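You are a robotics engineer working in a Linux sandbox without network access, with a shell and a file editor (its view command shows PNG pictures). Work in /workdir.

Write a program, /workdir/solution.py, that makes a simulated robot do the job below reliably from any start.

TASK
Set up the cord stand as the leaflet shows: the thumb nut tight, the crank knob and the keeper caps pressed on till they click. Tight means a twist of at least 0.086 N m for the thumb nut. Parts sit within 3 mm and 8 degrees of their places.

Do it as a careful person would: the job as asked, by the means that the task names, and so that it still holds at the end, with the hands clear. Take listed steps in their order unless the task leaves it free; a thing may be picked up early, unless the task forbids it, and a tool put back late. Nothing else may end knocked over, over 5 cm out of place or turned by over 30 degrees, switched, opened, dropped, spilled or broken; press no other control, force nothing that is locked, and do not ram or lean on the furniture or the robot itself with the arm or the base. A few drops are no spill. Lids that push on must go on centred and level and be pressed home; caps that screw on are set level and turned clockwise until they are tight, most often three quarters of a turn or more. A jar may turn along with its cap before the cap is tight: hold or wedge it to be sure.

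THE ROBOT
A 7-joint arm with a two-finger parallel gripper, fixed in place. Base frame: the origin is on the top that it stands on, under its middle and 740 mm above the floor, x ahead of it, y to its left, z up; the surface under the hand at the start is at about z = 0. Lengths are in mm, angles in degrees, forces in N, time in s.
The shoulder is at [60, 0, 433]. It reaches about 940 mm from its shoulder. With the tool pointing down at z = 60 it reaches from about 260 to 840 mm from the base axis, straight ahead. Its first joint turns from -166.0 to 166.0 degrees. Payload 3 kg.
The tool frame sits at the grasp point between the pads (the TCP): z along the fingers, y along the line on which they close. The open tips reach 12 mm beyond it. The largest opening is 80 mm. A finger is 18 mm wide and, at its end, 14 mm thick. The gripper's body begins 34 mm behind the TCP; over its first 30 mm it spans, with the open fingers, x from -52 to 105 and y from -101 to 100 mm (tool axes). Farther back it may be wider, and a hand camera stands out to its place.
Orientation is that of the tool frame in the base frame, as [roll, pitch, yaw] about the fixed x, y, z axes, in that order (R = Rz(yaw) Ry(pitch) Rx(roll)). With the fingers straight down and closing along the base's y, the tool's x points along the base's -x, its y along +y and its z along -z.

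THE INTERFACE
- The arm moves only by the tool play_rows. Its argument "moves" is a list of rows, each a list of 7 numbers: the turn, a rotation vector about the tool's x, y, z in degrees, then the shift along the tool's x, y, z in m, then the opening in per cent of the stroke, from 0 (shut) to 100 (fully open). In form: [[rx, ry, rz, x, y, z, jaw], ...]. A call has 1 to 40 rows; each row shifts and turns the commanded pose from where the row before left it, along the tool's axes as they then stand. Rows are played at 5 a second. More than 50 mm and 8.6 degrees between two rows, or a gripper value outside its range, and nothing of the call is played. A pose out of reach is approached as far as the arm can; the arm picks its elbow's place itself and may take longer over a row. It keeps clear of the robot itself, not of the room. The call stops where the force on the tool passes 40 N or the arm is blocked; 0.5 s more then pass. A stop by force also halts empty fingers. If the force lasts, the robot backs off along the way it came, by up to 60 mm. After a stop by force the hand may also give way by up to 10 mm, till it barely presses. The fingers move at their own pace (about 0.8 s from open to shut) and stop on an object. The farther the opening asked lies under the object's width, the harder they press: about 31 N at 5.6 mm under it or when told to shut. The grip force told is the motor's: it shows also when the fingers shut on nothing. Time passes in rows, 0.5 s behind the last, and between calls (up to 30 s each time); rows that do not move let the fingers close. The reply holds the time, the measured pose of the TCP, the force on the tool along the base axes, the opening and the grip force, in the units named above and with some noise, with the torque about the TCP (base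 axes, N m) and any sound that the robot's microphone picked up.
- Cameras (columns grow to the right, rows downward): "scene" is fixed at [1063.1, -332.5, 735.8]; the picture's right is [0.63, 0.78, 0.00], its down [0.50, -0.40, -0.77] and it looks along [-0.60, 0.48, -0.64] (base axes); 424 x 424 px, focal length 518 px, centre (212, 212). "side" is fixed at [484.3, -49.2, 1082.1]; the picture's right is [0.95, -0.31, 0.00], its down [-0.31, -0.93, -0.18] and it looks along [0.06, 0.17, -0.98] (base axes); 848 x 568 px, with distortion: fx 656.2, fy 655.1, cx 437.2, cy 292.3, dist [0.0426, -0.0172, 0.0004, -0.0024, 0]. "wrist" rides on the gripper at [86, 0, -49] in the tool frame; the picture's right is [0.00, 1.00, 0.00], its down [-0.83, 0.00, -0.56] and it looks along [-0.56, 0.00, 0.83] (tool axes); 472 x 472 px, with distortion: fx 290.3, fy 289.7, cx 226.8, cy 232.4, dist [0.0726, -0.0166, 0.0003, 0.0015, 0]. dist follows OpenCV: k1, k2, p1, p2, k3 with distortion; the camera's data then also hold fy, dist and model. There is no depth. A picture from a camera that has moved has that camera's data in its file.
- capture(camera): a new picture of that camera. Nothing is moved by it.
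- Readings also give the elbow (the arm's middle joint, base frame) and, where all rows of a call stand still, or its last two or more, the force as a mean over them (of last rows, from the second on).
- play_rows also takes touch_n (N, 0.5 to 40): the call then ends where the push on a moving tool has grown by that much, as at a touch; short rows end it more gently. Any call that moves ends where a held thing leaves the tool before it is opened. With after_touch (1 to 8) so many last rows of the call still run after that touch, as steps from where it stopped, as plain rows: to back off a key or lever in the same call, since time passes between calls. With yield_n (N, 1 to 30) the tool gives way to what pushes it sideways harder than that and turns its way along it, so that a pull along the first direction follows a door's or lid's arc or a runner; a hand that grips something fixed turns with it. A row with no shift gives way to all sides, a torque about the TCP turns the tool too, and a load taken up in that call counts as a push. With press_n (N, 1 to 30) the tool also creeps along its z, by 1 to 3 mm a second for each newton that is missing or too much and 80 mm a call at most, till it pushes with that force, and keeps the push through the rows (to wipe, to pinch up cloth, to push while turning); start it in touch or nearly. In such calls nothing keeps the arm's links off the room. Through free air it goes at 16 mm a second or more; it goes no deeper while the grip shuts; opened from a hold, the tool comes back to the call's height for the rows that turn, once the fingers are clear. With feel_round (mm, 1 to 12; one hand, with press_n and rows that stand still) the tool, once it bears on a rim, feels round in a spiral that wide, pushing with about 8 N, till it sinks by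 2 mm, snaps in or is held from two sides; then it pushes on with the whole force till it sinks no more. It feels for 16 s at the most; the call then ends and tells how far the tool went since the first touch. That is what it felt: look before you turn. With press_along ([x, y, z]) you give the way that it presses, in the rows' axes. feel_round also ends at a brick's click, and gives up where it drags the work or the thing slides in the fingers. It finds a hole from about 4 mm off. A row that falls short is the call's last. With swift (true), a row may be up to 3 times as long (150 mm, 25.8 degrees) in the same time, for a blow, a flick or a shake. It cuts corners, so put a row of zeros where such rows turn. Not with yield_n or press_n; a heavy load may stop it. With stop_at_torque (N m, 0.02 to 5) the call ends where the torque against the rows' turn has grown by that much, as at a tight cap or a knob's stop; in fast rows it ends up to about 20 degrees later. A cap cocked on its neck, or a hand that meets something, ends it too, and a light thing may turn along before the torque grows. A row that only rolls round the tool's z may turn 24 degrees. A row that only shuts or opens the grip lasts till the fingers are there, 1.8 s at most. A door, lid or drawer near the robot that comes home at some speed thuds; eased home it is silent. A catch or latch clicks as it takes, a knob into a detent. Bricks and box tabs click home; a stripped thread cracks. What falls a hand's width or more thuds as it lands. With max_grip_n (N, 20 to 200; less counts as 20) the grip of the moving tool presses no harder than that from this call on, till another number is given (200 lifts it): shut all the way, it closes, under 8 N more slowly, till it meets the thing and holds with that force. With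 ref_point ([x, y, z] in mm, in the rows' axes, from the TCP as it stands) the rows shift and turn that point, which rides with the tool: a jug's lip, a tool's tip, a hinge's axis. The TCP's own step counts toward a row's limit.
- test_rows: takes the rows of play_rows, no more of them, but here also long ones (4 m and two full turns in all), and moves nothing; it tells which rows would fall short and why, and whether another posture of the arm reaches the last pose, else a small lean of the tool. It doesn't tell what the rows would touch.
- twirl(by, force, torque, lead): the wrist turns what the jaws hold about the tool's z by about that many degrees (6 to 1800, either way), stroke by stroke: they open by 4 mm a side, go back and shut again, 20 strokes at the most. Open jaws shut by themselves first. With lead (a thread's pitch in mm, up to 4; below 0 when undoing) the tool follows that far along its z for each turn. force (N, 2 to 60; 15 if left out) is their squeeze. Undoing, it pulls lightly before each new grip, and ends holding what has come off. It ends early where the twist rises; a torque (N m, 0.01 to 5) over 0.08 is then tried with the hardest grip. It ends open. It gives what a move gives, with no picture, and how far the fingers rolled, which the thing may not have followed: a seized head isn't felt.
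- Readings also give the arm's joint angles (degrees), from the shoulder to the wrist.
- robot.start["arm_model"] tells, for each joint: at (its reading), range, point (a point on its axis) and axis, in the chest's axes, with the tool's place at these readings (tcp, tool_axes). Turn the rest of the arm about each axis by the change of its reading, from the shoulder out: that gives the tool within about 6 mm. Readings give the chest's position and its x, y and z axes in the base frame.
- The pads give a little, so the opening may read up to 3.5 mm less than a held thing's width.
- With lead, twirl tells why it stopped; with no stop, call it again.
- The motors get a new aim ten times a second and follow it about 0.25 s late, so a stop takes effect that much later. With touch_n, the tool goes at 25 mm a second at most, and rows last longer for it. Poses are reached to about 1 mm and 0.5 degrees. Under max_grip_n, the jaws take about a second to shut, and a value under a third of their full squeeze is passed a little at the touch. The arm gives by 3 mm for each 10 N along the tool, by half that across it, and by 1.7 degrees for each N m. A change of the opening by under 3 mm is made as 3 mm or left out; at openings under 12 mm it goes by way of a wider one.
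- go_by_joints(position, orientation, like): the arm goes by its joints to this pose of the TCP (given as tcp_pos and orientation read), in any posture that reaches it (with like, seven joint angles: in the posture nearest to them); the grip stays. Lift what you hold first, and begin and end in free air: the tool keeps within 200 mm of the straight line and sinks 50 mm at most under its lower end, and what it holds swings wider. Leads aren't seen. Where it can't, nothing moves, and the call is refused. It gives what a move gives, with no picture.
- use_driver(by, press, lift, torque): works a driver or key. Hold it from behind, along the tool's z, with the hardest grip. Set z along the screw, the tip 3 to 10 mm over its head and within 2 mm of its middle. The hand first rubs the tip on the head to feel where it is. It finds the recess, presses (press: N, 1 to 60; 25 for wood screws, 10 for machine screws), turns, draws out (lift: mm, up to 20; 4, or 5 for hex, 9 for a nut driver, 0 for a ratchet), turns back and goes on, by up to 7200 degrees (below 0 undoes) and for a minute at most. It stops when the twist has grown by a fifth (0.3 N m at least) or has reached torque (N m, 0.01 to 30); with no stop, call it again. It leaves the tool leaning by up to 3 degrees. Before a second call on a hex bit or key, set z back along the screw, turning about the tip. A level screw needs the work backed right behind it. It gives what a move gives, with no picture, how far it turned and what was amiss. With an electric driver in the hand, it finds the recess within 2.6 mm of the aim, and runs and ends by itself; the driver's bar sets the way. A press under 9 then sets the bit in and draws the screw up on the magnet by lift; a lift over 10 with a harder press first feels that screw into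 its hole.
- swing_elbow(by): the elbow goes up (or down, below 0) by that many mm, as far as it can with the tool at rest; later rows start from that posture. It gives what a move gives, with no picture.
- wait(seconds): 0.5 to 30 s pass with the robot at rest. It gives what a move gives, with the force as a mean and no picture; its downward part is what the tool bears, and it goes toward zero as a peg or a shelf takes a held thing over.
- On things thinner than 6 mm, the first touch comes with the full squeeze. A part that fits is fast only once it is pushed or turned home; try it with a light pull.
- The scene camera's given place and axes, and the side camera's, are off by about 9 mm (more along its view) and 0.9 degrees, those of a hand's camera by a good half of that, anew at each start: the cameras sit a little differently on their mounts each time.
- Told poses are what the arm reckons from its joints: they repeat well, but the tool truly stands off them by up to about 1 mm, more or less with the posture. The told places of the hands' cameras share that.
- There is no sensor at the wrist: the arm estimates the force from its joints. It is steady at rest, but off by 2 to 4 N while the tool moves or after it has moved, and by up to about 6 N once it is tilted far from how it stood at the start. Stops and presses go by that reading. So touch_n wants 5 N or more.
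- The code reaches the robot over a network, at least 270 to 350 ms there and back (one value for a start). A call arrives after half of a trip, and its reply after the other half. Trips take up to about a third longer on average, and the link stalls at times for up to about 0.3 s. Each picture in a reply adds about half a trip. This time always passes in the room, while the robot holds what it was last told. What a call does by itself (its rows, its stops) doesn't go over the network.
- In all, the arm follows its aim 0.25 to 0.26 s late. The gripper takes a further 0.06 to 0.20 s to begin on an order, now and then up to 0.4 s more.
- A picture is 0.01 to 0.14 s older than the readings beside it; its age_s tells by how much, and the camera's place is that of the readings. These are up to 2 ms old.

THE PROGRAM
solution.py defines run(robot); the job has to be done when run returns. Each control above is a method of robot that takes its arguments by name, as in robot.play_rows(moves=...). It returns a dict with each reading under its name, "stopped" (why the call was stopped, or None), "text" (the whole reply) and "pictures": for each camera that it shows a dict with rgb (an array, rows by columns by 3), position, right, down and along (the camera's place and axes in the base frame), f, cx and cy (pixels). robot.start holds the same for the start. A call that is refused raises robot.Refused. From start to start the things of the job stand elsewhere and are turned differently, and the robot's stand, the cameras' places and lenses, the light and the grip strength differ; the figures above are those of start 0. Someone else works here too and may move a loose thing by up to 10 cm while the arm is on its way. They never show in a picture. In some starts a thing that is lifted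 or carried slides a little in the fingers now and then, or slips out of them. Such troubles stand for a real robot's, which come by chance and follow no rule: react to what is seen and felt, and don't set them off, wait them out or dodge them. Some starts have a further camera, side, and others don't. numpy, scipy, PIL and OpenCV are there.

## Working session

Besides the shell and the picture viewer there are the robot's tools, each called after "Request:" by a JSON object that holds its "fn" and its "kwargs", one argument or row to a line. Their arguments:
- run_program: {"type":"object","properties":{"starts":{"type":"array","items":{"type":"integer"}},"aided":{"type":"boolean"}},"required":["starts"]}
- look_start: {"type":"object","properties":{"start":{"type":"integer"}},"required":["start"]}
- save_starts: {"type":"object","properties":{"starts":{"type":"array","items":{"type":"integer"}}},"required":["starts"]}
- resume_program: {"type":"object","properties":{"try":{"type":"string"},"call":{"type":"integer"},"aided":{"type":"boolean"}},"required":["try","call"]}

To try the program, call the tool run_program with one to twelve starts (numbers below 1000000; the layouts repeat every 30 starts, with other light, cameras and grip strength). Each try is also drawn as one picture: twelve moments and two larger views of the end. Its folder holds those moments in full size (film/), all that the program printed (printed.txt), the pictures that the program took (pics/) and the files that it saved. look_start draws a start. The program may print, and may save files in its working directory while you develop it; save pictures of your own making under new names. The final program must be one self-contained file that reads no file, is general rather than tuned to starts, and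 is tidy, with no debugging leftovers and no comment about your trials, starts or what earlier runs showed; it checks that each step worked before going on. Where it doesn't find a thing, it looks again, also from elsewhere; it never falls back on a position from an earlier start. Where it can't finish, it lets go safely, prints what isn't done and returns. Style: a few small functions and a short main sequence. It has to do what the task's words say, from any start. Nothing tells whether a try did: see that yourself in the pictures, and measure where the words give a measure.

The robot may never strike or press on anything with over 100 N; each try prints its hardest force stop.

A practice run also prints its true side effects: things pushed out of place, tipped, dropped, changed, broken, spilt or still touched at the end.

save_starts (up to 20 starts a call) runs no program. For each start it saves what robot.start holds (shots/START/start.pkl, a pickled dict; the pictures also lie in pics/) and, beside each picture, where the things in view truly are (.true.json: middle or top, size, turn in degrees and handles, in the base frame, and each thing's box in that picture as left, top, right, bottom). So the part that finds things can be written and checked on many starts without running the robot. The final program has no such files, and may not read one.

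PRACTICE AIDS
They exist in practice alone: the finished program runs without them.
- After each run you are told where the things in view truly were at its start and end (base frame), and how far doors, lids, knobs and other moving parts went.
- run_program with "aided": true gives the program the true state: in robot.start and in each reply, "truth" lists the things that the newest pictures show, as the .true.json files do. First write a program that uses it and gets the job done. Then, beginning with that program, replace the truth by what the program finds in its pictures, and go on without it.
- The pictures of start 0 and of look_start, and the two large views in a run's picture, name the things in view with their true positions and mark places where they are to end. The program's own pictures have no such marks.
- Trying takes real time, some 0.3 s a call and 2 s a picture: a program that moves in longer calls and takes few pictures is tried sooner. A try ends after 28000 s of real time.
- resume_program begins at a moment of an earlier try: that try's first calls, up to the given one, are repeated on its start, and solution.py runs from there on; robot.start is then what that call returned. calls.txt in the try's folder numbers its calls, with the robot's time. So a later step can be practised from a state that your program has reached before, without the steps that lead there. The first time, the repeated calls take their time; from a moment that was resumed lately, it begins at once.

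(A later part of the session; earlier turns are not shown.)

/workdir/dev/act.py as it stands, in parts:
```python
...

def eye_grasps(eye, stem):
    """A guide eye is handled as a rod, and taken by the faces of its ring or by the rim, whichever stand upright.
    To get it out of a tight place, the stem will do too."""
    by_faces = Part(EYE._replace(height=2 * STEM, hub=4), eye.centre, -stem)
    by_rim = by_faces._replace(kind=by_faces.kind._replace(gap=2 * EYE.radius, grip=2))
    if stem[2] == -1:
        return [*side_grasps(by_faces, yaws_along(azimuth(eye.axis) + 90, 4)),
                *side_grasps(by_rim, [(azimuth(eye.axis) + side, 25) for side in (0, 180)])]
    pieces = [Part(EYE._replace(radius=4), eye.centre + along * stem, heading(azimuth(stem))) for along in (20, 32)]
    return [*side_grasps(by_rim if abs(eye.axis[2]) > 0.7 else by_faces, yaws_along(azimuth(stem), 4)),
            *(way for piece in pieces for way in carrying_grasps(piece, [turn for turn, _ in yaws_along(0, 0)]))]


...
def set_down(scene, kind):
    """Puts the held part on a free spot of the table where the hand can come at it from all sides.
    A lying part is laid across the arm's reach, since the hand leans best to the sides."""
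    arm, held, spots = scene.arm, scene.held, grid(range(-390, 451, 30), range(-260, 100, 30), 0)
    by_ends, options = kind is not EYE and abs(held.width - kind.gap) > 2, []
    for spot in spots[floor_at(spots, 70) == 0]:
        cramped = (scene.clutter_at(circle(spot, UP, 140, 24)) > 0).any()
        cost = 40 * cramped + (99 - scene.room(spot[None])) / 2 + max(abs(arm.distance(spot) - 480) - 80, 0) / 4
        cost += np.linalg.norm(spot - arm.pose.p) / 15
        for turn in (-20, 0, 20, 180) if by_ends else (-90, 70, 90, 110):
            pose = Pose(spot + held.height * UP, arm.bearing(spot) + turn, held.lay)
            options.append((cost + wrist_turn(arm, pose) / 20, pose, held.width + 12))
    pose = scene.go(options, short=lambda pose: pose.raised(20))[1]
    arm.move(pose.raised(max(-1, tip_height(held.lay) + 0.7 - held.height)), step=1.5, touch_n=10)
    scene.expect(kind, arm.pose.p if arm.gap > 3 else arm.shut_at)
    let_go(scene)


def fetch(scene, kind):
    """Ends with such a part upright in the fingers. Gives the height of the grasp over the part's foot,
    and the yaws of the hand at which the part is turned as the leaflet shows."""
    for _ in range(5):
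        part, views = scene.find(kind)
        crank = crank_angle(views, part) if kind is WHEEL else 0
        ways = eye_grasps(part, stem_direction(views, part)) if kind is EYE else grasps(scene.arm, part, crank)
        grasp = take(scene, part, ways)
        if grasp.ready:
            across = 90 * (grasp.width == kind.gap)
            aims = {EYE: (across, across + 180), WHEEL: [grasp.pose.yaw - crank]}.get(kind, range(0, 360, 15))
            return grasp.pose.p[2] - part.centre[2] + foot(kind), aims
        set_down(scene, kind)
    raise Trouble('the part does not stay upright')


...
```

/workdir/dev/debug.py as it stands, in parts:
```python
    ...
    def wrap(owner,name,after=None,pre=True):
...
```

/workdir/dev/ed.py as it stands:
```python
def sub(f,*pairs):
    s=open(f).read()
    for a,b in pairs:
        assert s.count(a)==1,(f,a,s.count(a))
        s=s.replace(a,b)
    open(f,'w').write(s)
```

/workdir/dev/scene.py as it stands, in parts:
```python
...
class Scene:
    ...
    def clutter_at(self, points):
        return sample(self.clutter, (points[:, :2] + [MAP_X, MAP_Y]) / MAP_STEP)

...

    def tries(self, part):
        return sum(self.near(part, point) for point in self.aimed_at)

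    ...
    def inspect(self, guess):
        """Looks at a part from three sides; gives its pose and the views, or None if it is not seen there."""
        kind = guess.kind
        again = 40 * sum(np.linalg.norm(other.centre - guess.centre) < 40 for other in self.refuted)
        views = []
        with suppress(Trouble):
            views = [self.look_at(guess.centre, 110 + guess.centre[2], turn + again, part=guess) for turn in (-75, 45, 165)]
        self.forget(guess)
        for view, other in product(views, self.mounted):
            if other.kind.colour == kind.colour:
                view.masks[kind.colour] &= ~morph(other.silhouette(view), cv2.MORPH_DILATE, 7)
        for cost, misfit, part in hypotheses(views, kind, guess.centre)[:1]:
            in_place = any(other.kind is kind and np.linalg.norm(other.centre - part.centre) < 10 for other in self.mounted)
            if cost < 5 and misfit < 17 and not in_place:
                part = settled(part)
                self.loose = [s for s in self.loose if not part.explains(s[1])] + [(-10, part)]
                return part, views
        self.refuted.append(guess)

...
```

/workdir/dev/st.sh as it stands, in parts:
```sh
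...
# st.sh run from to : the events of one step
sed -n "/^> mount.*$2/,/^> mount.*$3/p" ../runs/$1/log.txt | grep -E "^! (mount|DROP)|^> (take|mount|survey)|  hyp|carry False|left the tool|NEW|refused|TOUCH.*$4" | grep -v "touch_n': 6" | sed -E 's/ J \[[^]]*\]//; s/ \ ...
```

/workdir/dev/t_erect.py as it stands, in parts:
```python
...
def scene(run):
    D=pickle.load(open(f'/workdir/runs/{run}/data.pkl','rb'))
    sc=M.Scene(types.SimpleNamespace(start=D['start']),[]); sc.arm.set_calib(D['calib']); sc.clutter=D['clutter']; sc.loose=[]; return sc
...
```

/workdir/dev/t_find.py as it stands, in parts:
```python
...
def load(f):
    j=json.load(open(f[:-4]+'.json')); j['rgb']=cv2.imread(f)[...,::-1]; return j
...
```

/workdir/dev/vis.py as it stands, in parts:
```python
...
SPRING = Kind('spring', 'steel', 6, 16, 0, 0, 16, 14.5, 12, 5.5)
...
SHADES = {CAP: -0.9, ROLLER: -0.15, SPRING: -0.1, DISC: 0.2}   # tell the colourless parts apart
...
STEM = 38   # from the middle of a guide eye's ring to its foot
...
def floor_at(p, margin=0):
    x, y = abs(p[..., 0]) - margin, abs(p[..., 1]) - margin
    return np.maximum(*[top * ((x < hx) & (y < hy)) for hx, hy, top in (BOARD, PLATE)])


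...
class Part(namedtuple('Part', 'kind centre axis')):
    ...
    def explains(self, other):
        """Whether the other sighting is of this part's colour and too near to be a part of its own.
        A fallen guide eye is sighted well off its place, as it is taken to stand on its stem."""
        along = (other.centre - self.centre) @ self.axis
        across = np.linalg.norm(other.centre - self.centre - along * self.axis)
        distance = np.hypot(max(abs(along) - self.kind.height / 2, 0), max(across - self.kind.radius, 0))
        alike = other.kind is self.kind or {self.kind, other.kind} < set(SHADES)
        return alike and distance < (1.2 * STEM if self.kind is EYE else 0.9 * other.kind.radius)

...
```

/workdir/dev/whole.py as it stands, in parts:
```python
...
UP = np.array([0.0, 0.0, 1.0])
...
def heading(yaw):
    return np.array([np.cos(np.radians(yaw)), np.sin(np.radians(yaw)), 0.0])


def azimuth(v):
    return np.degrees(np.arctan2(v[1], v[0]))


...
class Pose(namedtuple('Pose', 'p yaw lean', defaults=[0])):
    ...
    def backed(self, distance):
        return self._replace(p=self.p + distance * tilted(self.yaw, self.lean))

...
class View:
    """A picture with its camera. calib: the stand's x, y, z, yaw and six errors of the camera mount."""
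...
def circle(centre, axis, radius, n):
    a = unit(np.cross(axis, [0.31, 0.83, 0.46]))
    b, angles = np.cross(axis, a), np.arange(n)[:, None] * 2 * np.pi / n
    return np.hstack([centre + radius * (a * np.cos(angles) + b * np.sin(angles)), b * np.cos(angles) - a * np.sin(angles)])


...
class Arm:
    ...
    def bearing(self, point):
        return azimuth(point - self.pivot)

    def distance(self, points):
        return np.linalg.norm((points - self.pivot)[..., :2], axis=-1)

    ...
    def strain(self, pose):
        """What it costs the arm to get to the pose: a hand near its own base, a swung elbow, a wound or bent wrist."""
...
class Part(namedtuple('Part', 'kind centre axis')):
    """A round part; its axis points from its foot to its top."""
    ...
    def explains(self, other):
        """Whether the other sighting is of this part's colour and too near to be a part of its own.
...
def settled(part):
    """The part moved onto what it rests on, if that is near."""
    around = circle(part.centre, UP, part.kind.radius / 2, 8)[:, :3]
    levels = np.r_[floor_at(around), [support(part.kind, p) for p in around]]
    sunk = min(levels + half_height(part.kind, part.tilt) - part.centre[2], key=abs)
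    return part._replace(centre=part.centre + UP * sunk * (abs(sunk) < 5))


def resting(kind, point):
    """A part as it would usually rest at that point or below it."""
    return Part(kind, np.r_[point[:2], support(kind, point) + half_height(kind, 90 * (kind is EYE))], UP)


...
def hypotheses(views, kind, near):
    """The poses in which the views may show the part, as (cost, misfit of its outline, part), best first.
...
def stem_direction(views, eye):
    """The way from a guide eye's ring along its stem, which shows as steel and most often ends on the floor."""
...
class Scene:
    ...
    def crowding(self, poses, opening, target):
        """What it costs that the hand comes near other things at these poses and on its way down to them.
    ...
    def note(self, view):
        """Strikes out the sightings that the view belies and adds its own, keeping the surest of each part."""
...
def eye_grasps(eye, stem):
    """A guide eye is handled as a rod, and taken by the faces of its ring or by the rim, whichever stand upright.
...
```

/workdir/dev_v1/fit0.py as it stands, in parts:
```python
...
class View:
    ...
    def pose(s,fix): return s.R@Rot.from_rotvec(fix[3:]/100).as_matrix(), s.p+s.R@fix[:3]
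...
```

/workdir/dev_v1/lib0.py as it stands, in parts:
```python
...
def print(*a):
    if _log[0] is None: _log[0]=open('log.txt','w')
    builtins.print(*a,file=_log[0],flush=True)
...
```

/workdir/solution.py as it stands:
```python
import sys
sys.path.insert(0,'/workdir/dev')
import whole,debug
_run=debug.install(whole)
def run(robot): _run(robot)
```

```bash
cd /workdir/dev; grep -E "^! (mount|DROP|take)|^> (take|mount|survey)|  hyp|  stem" ../runs/067_start263/log.txt | sed -E 's/ J \[[^]]*\]//; s/ +/ /g; s/ \| c[^@]*@/ @/' | cut -c1-150 | head -90
```

```text
> survey [call 26]
> mount guide eye 23 [call 86]
 hyp c-5.5 m8.3 t90 @[-189.7 -15. 46.6] t90 az93 truth d=[ 0.7 -0.2 -13.6] tilt 0 yaw 90
 stem [-0.0, -0.0, -1.0] az-180 truth d=[ 0.7 -0.2 -14. ] tilt 0 yaw 90
> take G(c0 P([-189.7 -15. 53. ] y3 l0) w8/26 lay0 h44 True) d338 rel-35 [call 107]
! DROP guide eye P([-189.8 -15. 90. ] y3 l-0) row 3/9
! mount TROUBLE the part has slipped
> mount guide eye 23 [call 119]
 hyp c-6.7 m6.3 t90 @[-259.7 -15.2 46.3] t90 az94 truth d=[ 0.7 -0. -13.3] tilt 0 yaw 90
 stem [-0.0, -0.0, -1.0] az-180 truth d=[ 0.7 -0. -14. ] tilt 0 yaw 90
> take G(c0 P([-259.7 -15.2 53. ] y4 l0) w8/26 lay0 h44 True) d286 rel-43 [call 140]
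! DROP guide eye P([-148.3 21.6 149.6] y50 l0) row 6/17
! mount TROUBLE the part has slipped
> mount guide eye 23 [call 153]
 hyp c-3.3 m12.7 t90 @[-170.5 19.1 47.3] t90 az130 truth d=[ 0.4 -0.3 -14.3] tilt 0 yaw 131
 stem [-0.0, -0.0, -1.0] az-180 truth d=[ 0.4 -0.3 -14. ] tilt 0 yaw 131
> take G(c25 P([-170.5 19.1 49. ] y130 l0) w18/36 lay0 h40 True) d374 rel89 [call 174]
! DROP guide eye P([-69.5 30.3 150.5] y169 l-0) row 5/12
! mount TROUBLE the part has slipped
> mount guide eye 23 [call 187]
 hyp c-7.3 m7.0 t90 @[-58.3 8.5 31.2] t90 az93 truth d=[-12.7 0.3 -1.2] tilt 82 yaw 90
 stem [-0.99, 0.0, -0.14] az180 truth d=[-12.7 0.3 -2. ] tilt 82 yaw 90
> take G(c131 P([-78.1 8.5 37.9] y0 l10) w8/26 lay10 h13 False) d443 rel-32 [call 208]
 hyp c-3.8 m8.1 t90 @[ 65.1 -178.9 9.6] t90 az-15 truth d=[ -3. -14.2 -2.6] tilt 82 yaw 163
 stem [-0.27, -0.95, -0.14] az-106 truth d=[ -3. -14.2 -2. ] tilt 82 yaw 163
> take G(c116 P([ 66.5 -173.9 14.9] y74 l0) w8/26 lay8 h14 False) d523 rel68 [call 239]
 hyp c-4.9 m9.2 t90 @[ 26.6 -237.1 9.1] t90 az-16 truth d=[ -3.5 -14. -2.1] tilt 82 yaw 160
 stem [-0.34, -0.93, -0.14] az-110 truth d=[ -3.5 -14. -2. ] tilt 82 yaw 160
> take G(c60 P([ 28.6 -231.5 20.1] y70 l50) w8/26 lay-32 h45 False) d483 rel71 [call 270]
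 hyp c-7.5 m6.1 t90 @[ 93.3 -219. 37.9] t90 az-18 truth d=[ 0.8 -0.1 -13.9] tilt 0 yaw 160
 stem [-0.0, -0.0, -1.0] az-180 truth d=[ 0.8 -0.1 -14. ] tilt 0 yaw 160
> take G(c0 P([ 93.3 -219. 44. ] y72 l0) w8/26 lay0 h44 True) d547 rel72 [call 301]
> mount guide eye 23 [call 324]
 hyp c-7.0 m8.0 t0 @[-187.5 21. 13.1] t0 az0 truth d=[ 0.5 -14.2 5.9] tilt 106 yaw -90
 stem [-0.07, -0.96, 0.28] az-94 truth d=[ 0.5 -14.2 6. ] tilt 106 yaw -90
> take G(c129 P([-188.5 6.8 22.5] y86 l0) w8/26 lay0 h8 False) d353 rel45 [call 344]
 hyp c-6.7 m6.4 t0 @[-145.8 -183.9 3. ] t0 az0 truth d=[ -3.2 -14.3 1. ] tilt 90 yaw 75
 stem [-0.28, -0.96, 0.0] az-106 truth d=[ -3.2 -14.3 0. ] tilt 90 yaw 75
> take G(c123 P([-145.2 -182. 14.9] y74 l10) w18/36 lay10 h20 False) d312 rel66 [call 375]
 hyp c-6.9 m7.5 t0 @[ -91.2 -231.7 2.6] t0 az0 truth d=[ -3.7 -13.4 1.4] tilt 90 yaw 71
 stem [-0.31, -0.95, 0.0] az-108 truth d=[ -3.7 -13.4 0. ] tilt 90 yaw 71
> take G(c145 P([-102.7 -266.9 16.5] y72 l40) w8/26 lay40 h16 False) d354 rel79 [call 406]
 hyp c-6.7 m7.1 t0 @[ 42.7 -195.3 2.8] t0 az0 truth d=[ -4.7 -13.8 1.2] tilt 90 yaw 68
 stem [-0.37, -0.93, 0.0] az-112 truth d=[ -4.7 -13.8 0. ] tilt 90 yaw 68
> take G(c134 P([ 28.9 -229.6 13.5] y68 l0) w8/26 lay0 h13 False) d483 rel69 [call 437]
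 hyp c-7.2 m6.2 t0 @[-107.4 -194.9 2.7] t0 az0 truth d=[ -4.6 -14.3 1.3] tilt 90 yaw 69
 stem [-0.37, -0.93, 0.0] az-112 truth d=[ -4.6 -14.3 0. ] tilt 90 yaw 69
> take G(c123 P([-106.6 -193.1 14.9] y68 l10) w18/36 lay10 h20 False) d349 rel63 [call 468]
! mount TROUBLE the part does not stay upright
> mount guide eye 23 [call 479]
 hyp c-7.1 m6.5 t0 @[ 88.9 -232.2 2.5] t0 az0 truth d=[ -3.8 -13.9 1.5] tilt 90 yaw 72
 stem [-0.31, -0.95, 0.0] az-108 truth d=[ -3.8 -13.9 0. ] tilt 90 yaw 72
> take G(c120 P([ 89.5 -230.3 13.5] y72 l0) w18/36 lay0 h19 False) d543 rel73 [call 500]
 hyp c-6.9 m7.1 t0 @[ 148.9 -232.7 2.5] t0 az0 truth d=[ -3.8 -13.4 1.5] tilt 90 yaw 69
 stem [-0.37, -0.93, 0.0] az-112 truth d=[ -3.8 -13.4 0. ] tilt 90 yaw 69
> take G(c120 P([ 149.7 -230.8 13.5] y68 l0) w18/36 lay0 h19 False) d604 rel69 [call 531]
 hyp c-7.6 m5.0 t0 @[ 90.2 -231.6 2.6] t0 az0 truth d=[ 6.9 -13.5 1.4] tilt 90 yaw 112
 stem [0.37, -0.93, 0.0] az-68 truth d=[ 6.9 -13.5 0. ] tilt 90 yaw 112
> take G(c120 P([ 89.4 -229.7 13.5] y112 l0) w18/36 lay0 h19 False) d543 rel112 [call 562]
 hyp c-8.0 m5.1 t0 @[ 89.6 -202.3 2.4] t0 az0 truth d=[ 1.5 -14.8 1.6] tilt 90 yaw 93
 stem [0.03, -1.0, 0.0] az-88 truth d=[ 1.5 -14.8 0. ] tilt 90 yaw 93
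> take G(c143 P([ 90.9 -239.3 16.4] y92 l30) w8/26 lay30 h16 False) d545 rel93 [call 593]
 hyp c-7.0 m7.0 t0 @[ 149.2 -267. 2.6] t0 az0 truth d=[ 0.9 13.9 1.4] tilt 90 yaw -91
 stem [0.0, 1.0, 0.0] az90 truth d=[ 0.9 13.9 0. ] tilt 90 yaw -91
> take G(c120 P([ 149.2 -269. 13.5] y90 l0) w18/36 lay0 h19 False) d605 rel94 [call 624]
! mount TROUBLE the part does not stay upright
> mount guide eye 23 [call 635]
 hyp 
 hyp c-7.4 m5.7 t0 @[ 89.5 -227.7 2.7] t0 az0 truth d=[ 1.6 14.6 1.3] tilt 90 yaw -93
 stem [0.03, 1.0, 0.0] az88 truth d=[ 1.6 14.6 0. ] tilt 90 yaw -93
> take G(c120 P([ 89.4 -229.7 13.5] y-92 l0) w18/36 lay0 h19 False) d543 rel-92 [call 673]
 hyp c-6.8 m6.6 t0 @[ 149.1 -231.7 2.6] t0 az0 truth d=[ -4. -13.4 1.4] tilt 90 yaw 68
 stem [-0.37, -0.93, 0.0] az-112 truth d=[ -4. -13.4 0. ] tilt 90 yaw 68
> take G(c126 P([ 148.4 -233.5 15.9] y68 l-20) w18/36 lay-20 h21 False) d602 rel69 [call 704]
 hyp 
 hyp 
 hyp c-6.4 m8.0 t0 @[ 90. -227.4 2.6] t0 az0 truth d=[ -3.9 -13.7 1.4] tilt 90 yaw 70
 stem [-0.34, -0.94, 0.0] az-110 truth d=[ -3.9 -13.7 0. ] tilt 90 yaw 70
> take G(c134 P([ 77.3 -262.1 13.5] y70 l0) w8/26 lay0 h13 False) d533 rel74 [call 767]
 hyp c-7.5 m6.2 t0 @[ 130.6 -164.3 2.6] t0 az0 truth d=[ -3.5 -13.7 1.4] tilt 90 yaw 72
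 stem [-0.31, -0.95, 0.0] az-108 truth d=[ -3.5 -13.7 0. ] tilt 90 yaw 72
> take G(c134 P([ 119.2 -199.5 13.5] y72 l0) w8/26 lay0 h13 False) d574 rel69 [call 798]
 hyp c-7.9 m6.8 t0 @[ 102.4 -195.4 2.7] t0 az0 truth d=[ -4.4 -13.6 1.3] tilt 90 yaw 69
 stem [-0.34, -0.94, 0.0] az-110 truth d=[ -4.4 -13.6 0. ] tilt 90 yaw 69
> take G(c141 P([ 89.8 -230.2 15.9] y70 l20) w8/26 lay20 h16 False) d544 rel71 [call 829]
! mount TROUBLE the part does not stay upright
> mount guide eye 23 [call 840]
 hyp c-7.8 m6.1 t0 @[ 300.3 -192.5 2.6] t0 az0 truth d=[ 0.8 -14.4 1.4] tilt 90 yaw 88
 stem [-0.03, -1.0, 0.0] az-92 truth d=[ 0.8 -14.4 0. ] tilt 90 yaw 88
> take G(c120 P([ 300.3 -190.5 13.5] y88 l0) w18/36 lay0 h19 False) d755 rel85 [call 864]
```

```bash
cd /workdir/dev; cat t_erect.py; ls ../runs/067_start263 | head; grep -E "^loose|^calib" ../runs/067_start263/log.txt | cut -c1-1500; grep -n "refused" ../runs/067_start263/log.txt | cut -c1-200 | head
```

```text
import pickle,types,numpy as np
import whole as M
np.set_printoptions(precision=0,suppress=True)
def scene(run):
    D=pickle.load(open(f'/workdir/runs/{run}/data.pkl','rb'))
    sc=M.Scene(types.SimpleNamespace(start=D['start']),[]); sc.arm.set_calib(D['calib']); sc.clutter=D['clutter']; sc.loose=[]; return sc
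if __name__=='__main__':
  for run,cases in (('065_start249',[((-338.6,-238.2,8),69,158),((-354,-214,9),110,22),((-193.7,-265.5,8.4),-24,68),((-312,-264.7,8),-19,70),((-404,-233.8,8),-19,66),((-405.8,-202.9,8.7),-26,64),((-406.1,-203,8.4),-23,64)]),
                  ('065_start252',[((.9,-232.8,2.4),None,-64),((-123,-192.5,2.4),None,-88),((-50,-194,2.6),None,-106),((-150.7,-232.7,2.6),None,-108),((89,-202,2.5),None,-108),((42,-164,2.4),None,-110),((-59,-228,2.6),None,-104)])):
    sc=scene(run); print(run,sc.arm.pivot)
    for c,az,st in cases:
        eye=M.Part(M.EYE,np.array(c,float),M.UP if az is None else M.heading(az)); stem=M.heading(st) if az is None else M.tilted(st,98)
        G=[g for g in M.eye_grasps(eye,stem) if abs(g.lay-g.pose.lean)>60]
        R=sorted((g.cost+(cr:=sc.crowding([g.pose.backed(45),g.pose],g.opening,eye))+(s:=sc.arm.strain(g.pose)),g.cost,cr,s,g.pose.lean,M.wrap(g.pose.yaw-sc.arm.bearing(g.pose.p)),sc.arm.distance(g.pose.p)) for g in G)
        print(c,st,len(G),'total,cost,crowd,strain,lean,rel,d',np.array(R[:2]).round().tolist())
calls.txt
clutter.png
data.pkl
film
film.png
log.txt
pics
printed.txt
solution.py
calib [285.11, -454.02, 0.0, 269.97, -1.62, 1.39, -0.67, -0.3, 0.01, 0.19]
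loose ['-9.0 tension disc@[178. -20.  19.] t0 az0', '-9.0 tension disc@[233. -20.  19.] t0 az0', '3.8 keeper cap@[ 245.5 -131.3    8. ] t0 az0', '4.3 tension disc@[-290.8   64.5   12. ] t0 az0', '8.2 cord spool@[287.3 185.4  27.5] t0 az0', '0.9 measuring wheel@[205.1  64.3  15. ] t0 az0', '4.8 guide eye@[ 186.  -173.1   33. ] t0 az0', '-9.0 guide eye@[-190.  -15.   47.] t0 az0', '0.9 cord spool@[-185.6   63.5   36.5] t0 az0', '-9.0 guide eye@[-260.  -15.   47.] t0 az0', '1.1 cord spool@[-283.8   73.8   36.5] t0 az0', '2.2 keeper cap@[-281.6 -182.1    8. ] t0 az0', '1.5 keeper cap@[-293.2  -54.1   17. ] t0 az0', '1.4 keeper cap@[ -30.1 -213.4    8. ] t0 az0', '12.4 spring@[ 26.3 -65.7  31. ] t0 az0', '11.4 spring@[ -5.1 -65.5  31. ] t0 az0', '1.8 thumb nut@[ 152.1 -184.     6.5] t0 az0', '4.6 spring@[ 309.2 -130.1    8. ] t0 az0', '1.2 pinch roller@[ 243.6 -130.     7. ] t0 az0', '0.8 crank knob@[ 203.6 -176.9   13. ] t0 az0']
1555:  travel refused P([ 299.  -229.5   16.5] y88 l40) d753 rel88
```

```bash
cd /workdir/dev; cat > t_erect2.py <<'E'
from t_erect import *
sc=scene('067_start263'); print(sc.arm.pivot)
loose=[(M.CAP,245.5,-131.3),(M.CAP,-281,-182),(M.CAP,-30,-213),(M.NUT,152,-184),(M.ROLLER,243,-130),(M.KNOB,203,-177),(M.SPOOL,-185,63),(M.SPOOL,-283,73),(M.WHEEL,205,64)]
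sc.loose=[(1,M.resting(k,np.array([x,y,0.]))) for k,x,y in loose]
for c,st in [((-145.8,-183.9,4),-106),((-91,-231.7,4),-108),((42.7,-195,4),-112),((88.9,-232,4),-108),((149,-232,4),-112),((90,-231.6,4),-68),((149,-267,4),90),((89.5,-227,4),88)]:
    eye=M.Part(M.EYE,np.array(c,float),M.UP); stem=M.heading(st)
    G=[g for g in M.eye_grasps(eye,stem) if abs(g.lay-g.pose.lean)>60]
    R=sorted((g.cost+(cr:=sc.crowding([g.pose.backed(45),g.pose],g.opening,eye))+(s:=sc.arm.strain(g.pose)),g.cost,cr,s,g.pose.lean,M.wrap(g.pose.yaw-sc.arm.bearing(g.pose.p)),sc.arm.distance(g.pose.p)) for g in G)
    print(c,st,len(G),'total,cost,crowd,strain,lean,rel,d',np.array(R[:2]).round().tolist())
E
timeout 200 python3 t_erect2.py; grep -E "^! (mount|DROP|take)|^> (take|mount|survey)|  hyp|  stem" ../runs/067_start263/log.txt | sed -E 's/ J \[[^]]*\]//; s/ +/ /g; s/ \| c[^@]*@/ @/' | cut -c1-150 | tail -14
```

```text
[-454. -225.    0.]
(-145.8, -183.9, 4) -106 20 total,cost,crowd,strain,lean,rel,d [[220.0, 206.0, 13.0, 0.0, 50.0, 66.0, 312.0], [236.0, 222.0, 13.0, 0.0, 50.0, 66.0, 312.0]]
(-91, -231.7, 4) -108 20 total,cost,crowd,strain,lean,rel,d [[76.0, 51.0, 24.0, 1.0, 50.0, 73.0, 364.0], [86.0, 67.0, 18.0, 1.0, 50.0, 73.0, 364.0]]
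(42.7, -195, 4) -112 20 total,cost,crowd,strain,lean,rel,d [[191.0, 171.0, 20.0, 0.0, 50.0, 34.0, 498.0], [206.0, 206.0, 0.0, 0.0, 50.0, 64.0, 498.0]]
(88.9, -232, 4) -108 20 total,cost,crowd,strain,lean,rel,d [[79.0, 51.0, 28.0, 0.0, 50.0, 73.0, 543.0], [95.0, 67.0, 28.0, 0.0, 50.0, 73.0, 543.0]]
(149, -232, 4) -112 20 total,cost,crowd,strain,lean,rel,d [[241.0, 241.0, 0.0, 0.0, 50.0, -96.0, 602.0], [257.0, 257.0, 0.0, 0.0, 50.0, -96.0, 602.0]]
(90, -231.6, 4) -68 20 total,cost,crowd,strain,lean,rel,d [[71.0, 51.0, 19.0, 0.0, 50.0, 112.0, 543.0], [87.0, 67.0, 19.0, 0.0, 50.0, 112.0, 543.0]]
(149, -267, 4) 90 20 total,cost,crowd,strain,lean,rel,d [[351.0, 51.0, 300.0, 0.0, 50.0, -86.0, 605.0], [367.0, 67.0, 300.0, 0.0, 50.0, -86.0, 605.0]]
(89.5, -227, 4) 88 20 total,cost,crowd,strain,lean,rel,d [[51.0, 51.0, 0.0, 0.0, 50.0, -92.0, 543.0], [67.0, 67.0, 0.0, 0.0, 50.0, -92.0, 543.0]]
> mount guide eye 23 [call 840]
 hyp c-7.8 m6.1 t0 @[ 300.3 -192.5 2.6] t0 az0 truth d=[ 0.8 -14.4 1.4] tilt 90 yaw 88
 stem [-0.03, -1.0, 0.0] az-92 truth d=[ 0.8 -14.4 0. ] tilt 90 yaw 88
> take G(c120 P([ 300.3 -190.5 13.5] y88 l0) w18/36 lay0 h19 False) d755 rel85 [call 864]
 hyp c-7.3 m6.7 t0 @[ 209.1 -231.9 2.5] t0 az0 truth d=[ -4. -14.2 1.5] tilt 90 yaw 70
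 stem [-0.34, -0.94, 0.0] az-110 truth d=[ -4. -14.2 0. ] tilt 90 yaw 70
> take G(c120 P([ 209.8 -230. 13.5] y70 l0) w18/36 lay0 h19 False) d664 rel70 [call 895]
 hyp 
 hyp c-6.7 m6.5 t0 @[ 88.4 -231.9 2.6] t0 az0 truth d=[ -4.3 -13.2 1.4] tilt 90 yaw 70
 stem [-0.34, -0.94, 0.0] az-110 truth d=[ -4.3 -13.2 0. ] tilt 90 yaw 70
> take G(c51 P([ 89.1 -230. 16.1] y70 l50) w18/36 lay-40 h40 False) d543 rel70 [call 941]
 hyp c-7.5 m7.6 t90 @[ 93.6 -189. 38. ] t90 az70 truth d=[ 0.5 -0. -14. ] tilt 0 yaw 73
 stem [-0.0, -0.0, -1.0] az-180 truth d=[ 0.5 -0. -14. ] tilt 0 yaw 73
> take G(c0 P([ 93.6 -189. 44. ] y-20 l0) w8/26 lay0 h44 True) d549 rel-24 [call 972]
```

```bash
cd /workdir/dev; cat > t_erect3.py <<'E'
from t_erect import *
import sys
run=sys.argv[1]
D=pickle.load(open(f'/workdir/runs/{run}/data.pkl','rb'))
sc=scene(run); sc.balance=D['balance']; sc.needed=[s.kind for s in M.STEPS]
for i,(name,near,pics,truth) in enumerate(D['hyp']):
    if name!='guide eye' or not pics: continue
    views=[M.View(p,D['calib']) for p in pics]
    for v in views: sc.note(v)
    H=M.hypotheses(views,M.EYE,near)
    if not H: print(i,'none',near); continue
    eye=M.settled(H[0][2]); sc.loose=[s for s in sc.loose if not eye.explains(s[1])]
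    stem=M.stem_direction(views,eye)
    G=[g for g in M.eye_grasps(eye,stem) if abs(g.lay-g.pose.lean)>60]
    R=sorted((g.cost+(cr:=sc.crowding([g.pose.backed(45),g.pose],g.opening,eye))+(s:=sc.arm.strain(g.pose)),g.cost,cr,s,g.pose.lean) for g in G if g.cost<150)
    print(i,eye.centre,round(M.azimuth(stem)),np.array(R[:1]).round().tolist(),[f'{d:.0f} {p.kind.name[-6:]}{p.centre-eye.centre*[1,1,0]}' for d,p in sc.loose if np.hypot(*(p.centre-eye.centre)[:2])<110 and d<10])
E
timeout 500 python3 t_erect3.py 067_start263
```

```text
0 [-190.  -15.   47.] -180 [[528.0, 126.0, 300.0, 102.0, 50.0]] ['1 de eye[-70.  -3.  42.]', '1  spool[ 4. 82. 36.]']
1 [-260.  -15.   47.] -180 [[231.0, 142.0, 30.0, 59.0, 50.0]] ['2 roller[-34. -39.  16.]', '1 er cap[-33. -39.  17.]', '0 de eye[74. 39. 42.]', '1  spool[-25.  92.  36.]']
2 [-170.   19.   47.] -180 [[inf, 126.0, inf, 0.0, 50.0]] ['2 n disc[-17.  42.  12.]', '5 roller[-24.  36.  16.]', '1  spool[-16.  47.  36.]']
3 [-58.   9.  32.] 180 [[inf, 44.0, inf, 0.0, 50.0]] ['3 roller[-19.   2.  30.]', '3 spring[-22.  -2.  31.]', '5 spring[-1. -4. 31.]', '1 de eye[-101.   19.   42.]']
4 [  65. -179.    9.] -106 [[345.0, 45.0, 300.0, 0.0, 45.0]] ['1 er cap[-95. -34.   8.]', '1 roller[ -4. -14.   7.]', '3 spring[-1. -4.  8.]', '1 mb nut[89. -5.  6.]']
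5 [  27. -237.    9.] -110 [[91.0, 60.0, 30.0, 0.0, 50.0]] ['0 er cap[-57.  23.   8.]', '1 roller[ -5. -14.   7.]']
6 [  93. -219.   38.] -180 [[128.0, 126.0, 2.0, 0.0, 50.0]] ['4 de eye[91. 49. 33.]', '1 spring[  7. -20.   8.]', '2 spring[-19.   3.   8.]', '3 roller[-19.   7.   7.]', '1 mb nut[59. 38.  6.]']
7 [-187.   21.   13.] -94 [] ['5 roller[-7. 34. 16.]', '1  spool[ 1. 45. 36.]']
8 [-146. -184.    4.] -106 [] ['2 spring[ 0. -1.  8.]', '1 roller[ -1. -15.   7.]']
9 [ -91. -232.    4.] -108 [[352.0, 51.0, 300.0, 0.0, 50.0]] ['2 n disc[ -3. -14.   3.]', '3 spring[ -8. -22.   8.]', '1 spring[ 0. -0.  8.]', '0 er cap[61. 18.  8.]', '0 roller[ -6. -15.   7.]']
10 [  43. -195.    4.] -112 [] ['2 n disc[ -4. -13.   3.]', '3 spring[-2. -2.  8.]', '0 er cap[-73. -19.   8.]', '1 roller[ -7. -14.   7.]', '3 er cap[ -6. -19.   8.]']
11 [-107. -195.    4.] -112 [] ['2 n disc[ -3. -14.   3.]', '1 roller[ -7. -14.   7.]', '2 spring[-1. -2.  8.]', '3 er cap[ -3. -20.   8.]', '0 er cap[ 77. -19.   8.]', '3 spring[ -7. -21.   8.]']
12 [  89. -232.    4.] -108 [[351.0, 51.0, 300.0, 0.0, 50.0]] ['3 spring[-48.  35.   8.]', '3 er cap[-52.  17.   8.]', '1 roller[ -6. -15.   7.]', '2 spring[ 0. -1.  8.]', '1 mb nut[64. 51.  6.]']
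13 [ 149. -233.    4.] -112 [[351.0, 51.0, 300.0, 0.0, 50.0]] ['4 de eye[36. 63. 33.]', '0 roller[ -7. -15.   7.]', '2 spring[-1. -2.  8.]', '1 mb nut[ 4. 51.  6.]', '0 k knob[54. 58. 13.]']
14 [  90. -232.    4.] -68 [[351.0, 51.0, 300.0, 0.0, 50.0]] ['3 spring[-49.  35.   8.]', '3 er cap[-53.  17.   8.]', '4 spring[3. 2. 8.]', '1 roller[  6. -14.   7.]', '1 mb nut[62. 50.  6.]']
15 [  90. -202.    4.] -88 [[351.0, 51.0, 300.0, 0.0, 50.0]] ['3 spring[-48.   5.   8.]', '3 er cap[-53. -12.   8.]', '4 spring[  4. -28.   8.]', '1 roller[  6. -43.   7.]', '3 de eye[102.  34.  33.]', '2 n disc[ -1. -14.   3.]', '4 spring[-3. -2.  8.]', '1 roller[  0. -15.   7.]', '1 mb nut[63. 21.  6.]']
16 [ 149. -267.    4.] 90 [[351.0, 51.0, 300.0, 0.0, 50.0]] ['3 de eye[42. 99. 33.]', '4 spring[ 3. 18.  8.]', '1 roller[-0. 12.  7.]', '1 spring[ 1. -2.  8.]', '1 mb nut[ 3. 86.  6.]', '0 k knob[53. 93. 13.]']
17 [-40.  30.  61.] -180 [[126.0, 126.0, 0.0, 0.0, 50.0]] ['3 roller[-37. -19.  30.]', '5 spring[-19. -25.  31.]']
18 [  89. -228.    4.] 88 [[351.0, 51.0, 300.0, 0.0, 50.0]] ['3 spring[-48.  31.   8.]', '3 er cap[-53.  13.   8.]', '1 n disc[-1. 15.  3.]', '4 spring[ 4. 17.  8.]', '1 roller[-0. 11.  7.]', '1 spring[ 1. -3.  8.]', '1 mb nut[63. 46.  6.]']
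19 [ 149. -232.    4.] -112 [[351.0, 51.0, 300.0, 0.0, 50.0]] ['3 de eye[42. 63. 33.]', '1 spring[-0. -1.  8.]', '1 roller[ -7. -15.   7.]', '1 mb nut[ 3. 50.  6.]', '0 k knob[53. 57. 13.]']
20 none [-189.   -4.   42.]
21 none [ 191. -168.   33.]
22 [  90. -227.    4.] -110 [[351.0, 51.0, 300.0, 0.0, 50.0]] ['3 spring[-49.  30.   8.]', '3 er cap[-53.  13.   8.]', '2 n disc[ -4. -13.   3.]', '0 roller[ -7. -15.   7.]', '2 spring[-0. -1.  8.]', '1 mb nut[63. 46.  6.]']
23 [ 131. -164.    4.] -108 [] ['3 spring[-89. -33.   8.]', '3 er cap[-94. -50.   8.]', '3 de eye[61. -4. 33.]', '2 spring[-0. -2.  8.]', '1 roller[ -2. -14.   7.]', '0 mb nut[ 22. -18.   6.]', '0 k knob[ 73. -14.  13.]']
24 [ 102. -195.    4.] -110 [] ['3 spring[-61.  -2.   8.]', '3 er cap[-66. -19.   8.]', '2 spring[28. 29.  8.]', '1 roller[26. 17.  7.]', '3 de eye[89. 27. 33.]', '0 roller[ -7. -15.   7.]', '2 spring[-0. -1.  8.]', '0 mb nut[50. 13.  6.]', '0 k knob[101.  17.  13.]']
25 [ 300. -193.    4.] -92 [] ['1 n disc[-61.  66.   3.]', '2 n disc[  2. -14.   3.]', '1 roller[-54.  67.   7.]', '2 spring[10. 64.  8.]', '3 spring[ 3. -7.  8.]', '0 roller[ -2. -14.   7.]', '0 k knob[-97.  14.  13.]']
26 [ 209. -232.    4.] -110 [[351.0, 51.0, 300.0, 0.0, 50.0]] ['2 spring[-79.  66.   8.]', '1 roller[-80.  53.   7.]', '3 de eye[-18.  64.  33.]', '1 n disc[ 35. 104.   3.]', '4 spring[-2. -3.  8.]', '2 spring[ -9. -24.   8.]', '1 roller[ -7. -15.   7.]', '0 mb nut[-57.  49.   6.]', '0 k knob[-5. 58. 13.]']
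27 none [ 202. -253.   33.]
28 [  88. -232.    4.] -110 [[351.0, 51.0, 300.0, 0.0, 50.0]] ['3 spring[-47.  35.   8.]', '3 er cap[-52.  17.   8.]', '2 spring[42. 66.  8.]', '1 roller[40. 53.  7.]', '1 n disc[ -7. -13.   3.]', '3 spring[ -9. -23.   8.]', '0 roller[ -6. -15.   7.]', '2 spring[-0. -1.  8.]', '0 mb nut[64. 49.  6.]']
29 [  94. -189.   38.] -180 [[142.0, 126.0, 16.0, 0.0, 50.0]] ['3 spring[-52.  -8.   8.]', '3 er cap[-57. -26.   8.]', '2 spring[37. 23.  8.]', '3 de eye[98. 21. 33.]', '1 roller[35. 10.  7.]', '3 spring[-18.   5.   8.]', '0 mb nut[59.  6.  6.]']
```

```bash
cd /workdir/dev; python3 - <<'E'
from ed import sub
sub('vis.py',("        alike = other.kind is self.kind or {self.kind, other.kind} < set(SHADES)\n","        alike = other.kind is self.kind or {self.kind.colour, other.kind.colour} <= {kind.colour for kind in SHADES}\n"))
sub('scene.py',("""                self.loose = [s for s in self.loose if not part.explains(s[1])] + [(-10, part)]
""","""                self.strike_out(part)
                self.loose.append((-10, part))
"""),
("""    def tries(self, part):""","""    def strike_out(self, part):
        self.loose = [s for s in self.loose if not part.explains(s[1])]

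    def tries(self, part):"""))
sub('act.py',('''def eye_grasps(eye, stem):
    """A guide eye is handled as a rod, and taken by the faces of its ring or by the rim, whichever stand upright.
    To get it out of a tight place, the stem will do too."""
''','''def eye_grasps(scene, eye, stem):
    """A guide eye is handled as a rod, and taken by the faces of its ring or by the rim, whichever stand upright.
    To get it out of a tight place, the stem will do too. Grey sightings along the stem are not in the way."""
    scene.strike_out(Part(SPRING._replace(height=STEM), eye.centre + STEM / 2 * stem, stem))
'''),
("eye_grasps(part, stem_direction(views, part))","eye_grasps(scene, part, stem_direction(views, part))"),
("""        cramped = (scene.clutter_at(circle(spot, UP, 140, 24)) > 0).any()
""","""        cramped = floor_at(spot, 100) > 0 or (scene.clutter_at(circle(spot, UP, 140, 24)) > 0).any()
"""))
E
grep -n "eye_grasps" mk.py; sed -i 's/M.eye_grasps(eye,stem)/M.eye_grasps(sc,eye,stem)/' t_erect*.py; cat mk.py
```

```text
22:print('eye',[min(((round(g.cost),g.pose.lean,round(g.lay),round(g.height),g.width) for g in M.eye_grasps(M.Part(M.EYE,np.array([0,-200.,z]),a),s)),default=None) for z,a,s in ((38,M.heading(0),-M.UP),(4,M.UP,M.heading(0)),(9,M.heading(0),M.tilted(90,98)))])
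"""python3 mk.py dev|final : builds /workdir/solution.py"""
import re,sys
src=''
for n in 'base arm vis scene act'.split():
    s=open(f'/workdir/dev/{n}.py').read()
    src+=re.sub(r'^from (base|arm|vis|scene) import \*\n','\n',s)
src=re.sub(r'\n{4,}','\n\n\n',src)
if sys.argv[1]=='final': open('/workdir/solution.py','w').write(src)
else:
    open('/workdir/dev/whole.py','w').write(src)
    open('/workdir/solution.py','w').write("import sys\nsys.path.insert(0,'/workdir/dev')\nimport whole,debug\n_run=debug.install(whole)\ndef run(robot): _run(robot)\n")
# smoke test
import pickle,types,numpy as np,builtins,ast
M=types.ModuleType('m'); exec(src,M.__dict__)
names={n.id for n in ast.walk(ast.parse(src)) if isinstance(n,ast.Name) and isinstance(n.ctx,ast.Load)}
local={n.id for n in ast.walk(ast.parse(src)) if isinstance(n,ast.Name) and not isinstance(n.ctx,ast.Load)}|{n.arg for n in ast.walk(ast.parse(src)) if isinstance(n,ast.arg)}|{n.name for n in ast.walk(ast.parse(src)) if isinstance(n,(ast.FunctionDef,ast.ExceptHandler))}
print('undefined:',names-local-set(M.__dict__)-set(dir(builtins)),'lines',src.count('\n'),'longest',max(map(len,src.split('\n'))))
sc=M.Scene(types.SimpleNamespace(start=pickle.load(open('/workdir/shots/0/start.pkl','rb'))),[])
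sc.expect(M.CAP,np.array([1.,2,3]))
for k in M.DISC,M.SPRING,M.NUT,M.ROLLER,M.WHEEL,M.KNOB,M.SPOOL,M.CAP:
    for t in 0,20,90,180: list(M.grasps(sc.arm,M.Part(k,np.array([0,-200,M.half_height(k,t)]),M.tilted(30,t)),0))
print('eye',[min(((round(g.cost),g.pose.lean,round(g.lay),round(g.height),g.width) for g in M.eye_grasps(M.Part(M.EYE,np.array([0,-200.,z]),a),s)),default=None) for z,a,s in ((38,M.heading(0),-M.UP),(4,M.UP,M.heading(0)),(9,M.heading(0),M.tilted(90,98)))])
```

```bash
cd /workdir/dev; sed -i 's/M.eye_grasps(M.Part(M.EYE/M.eye_grasps(sc,M.Part(M.EYE/' mk.py; echo '{"max":3,"per":3,"seed":2,"p":1.2,"steps":[0,1]}' > inject.json; python3 mk.py dev
```

```text
undefined: set() lines 1345 longest 126
eye [(0, 0, 0, 44, 8), (51, 50, -40, 40, 18), (44, 50, -32, 45, 8)]
```

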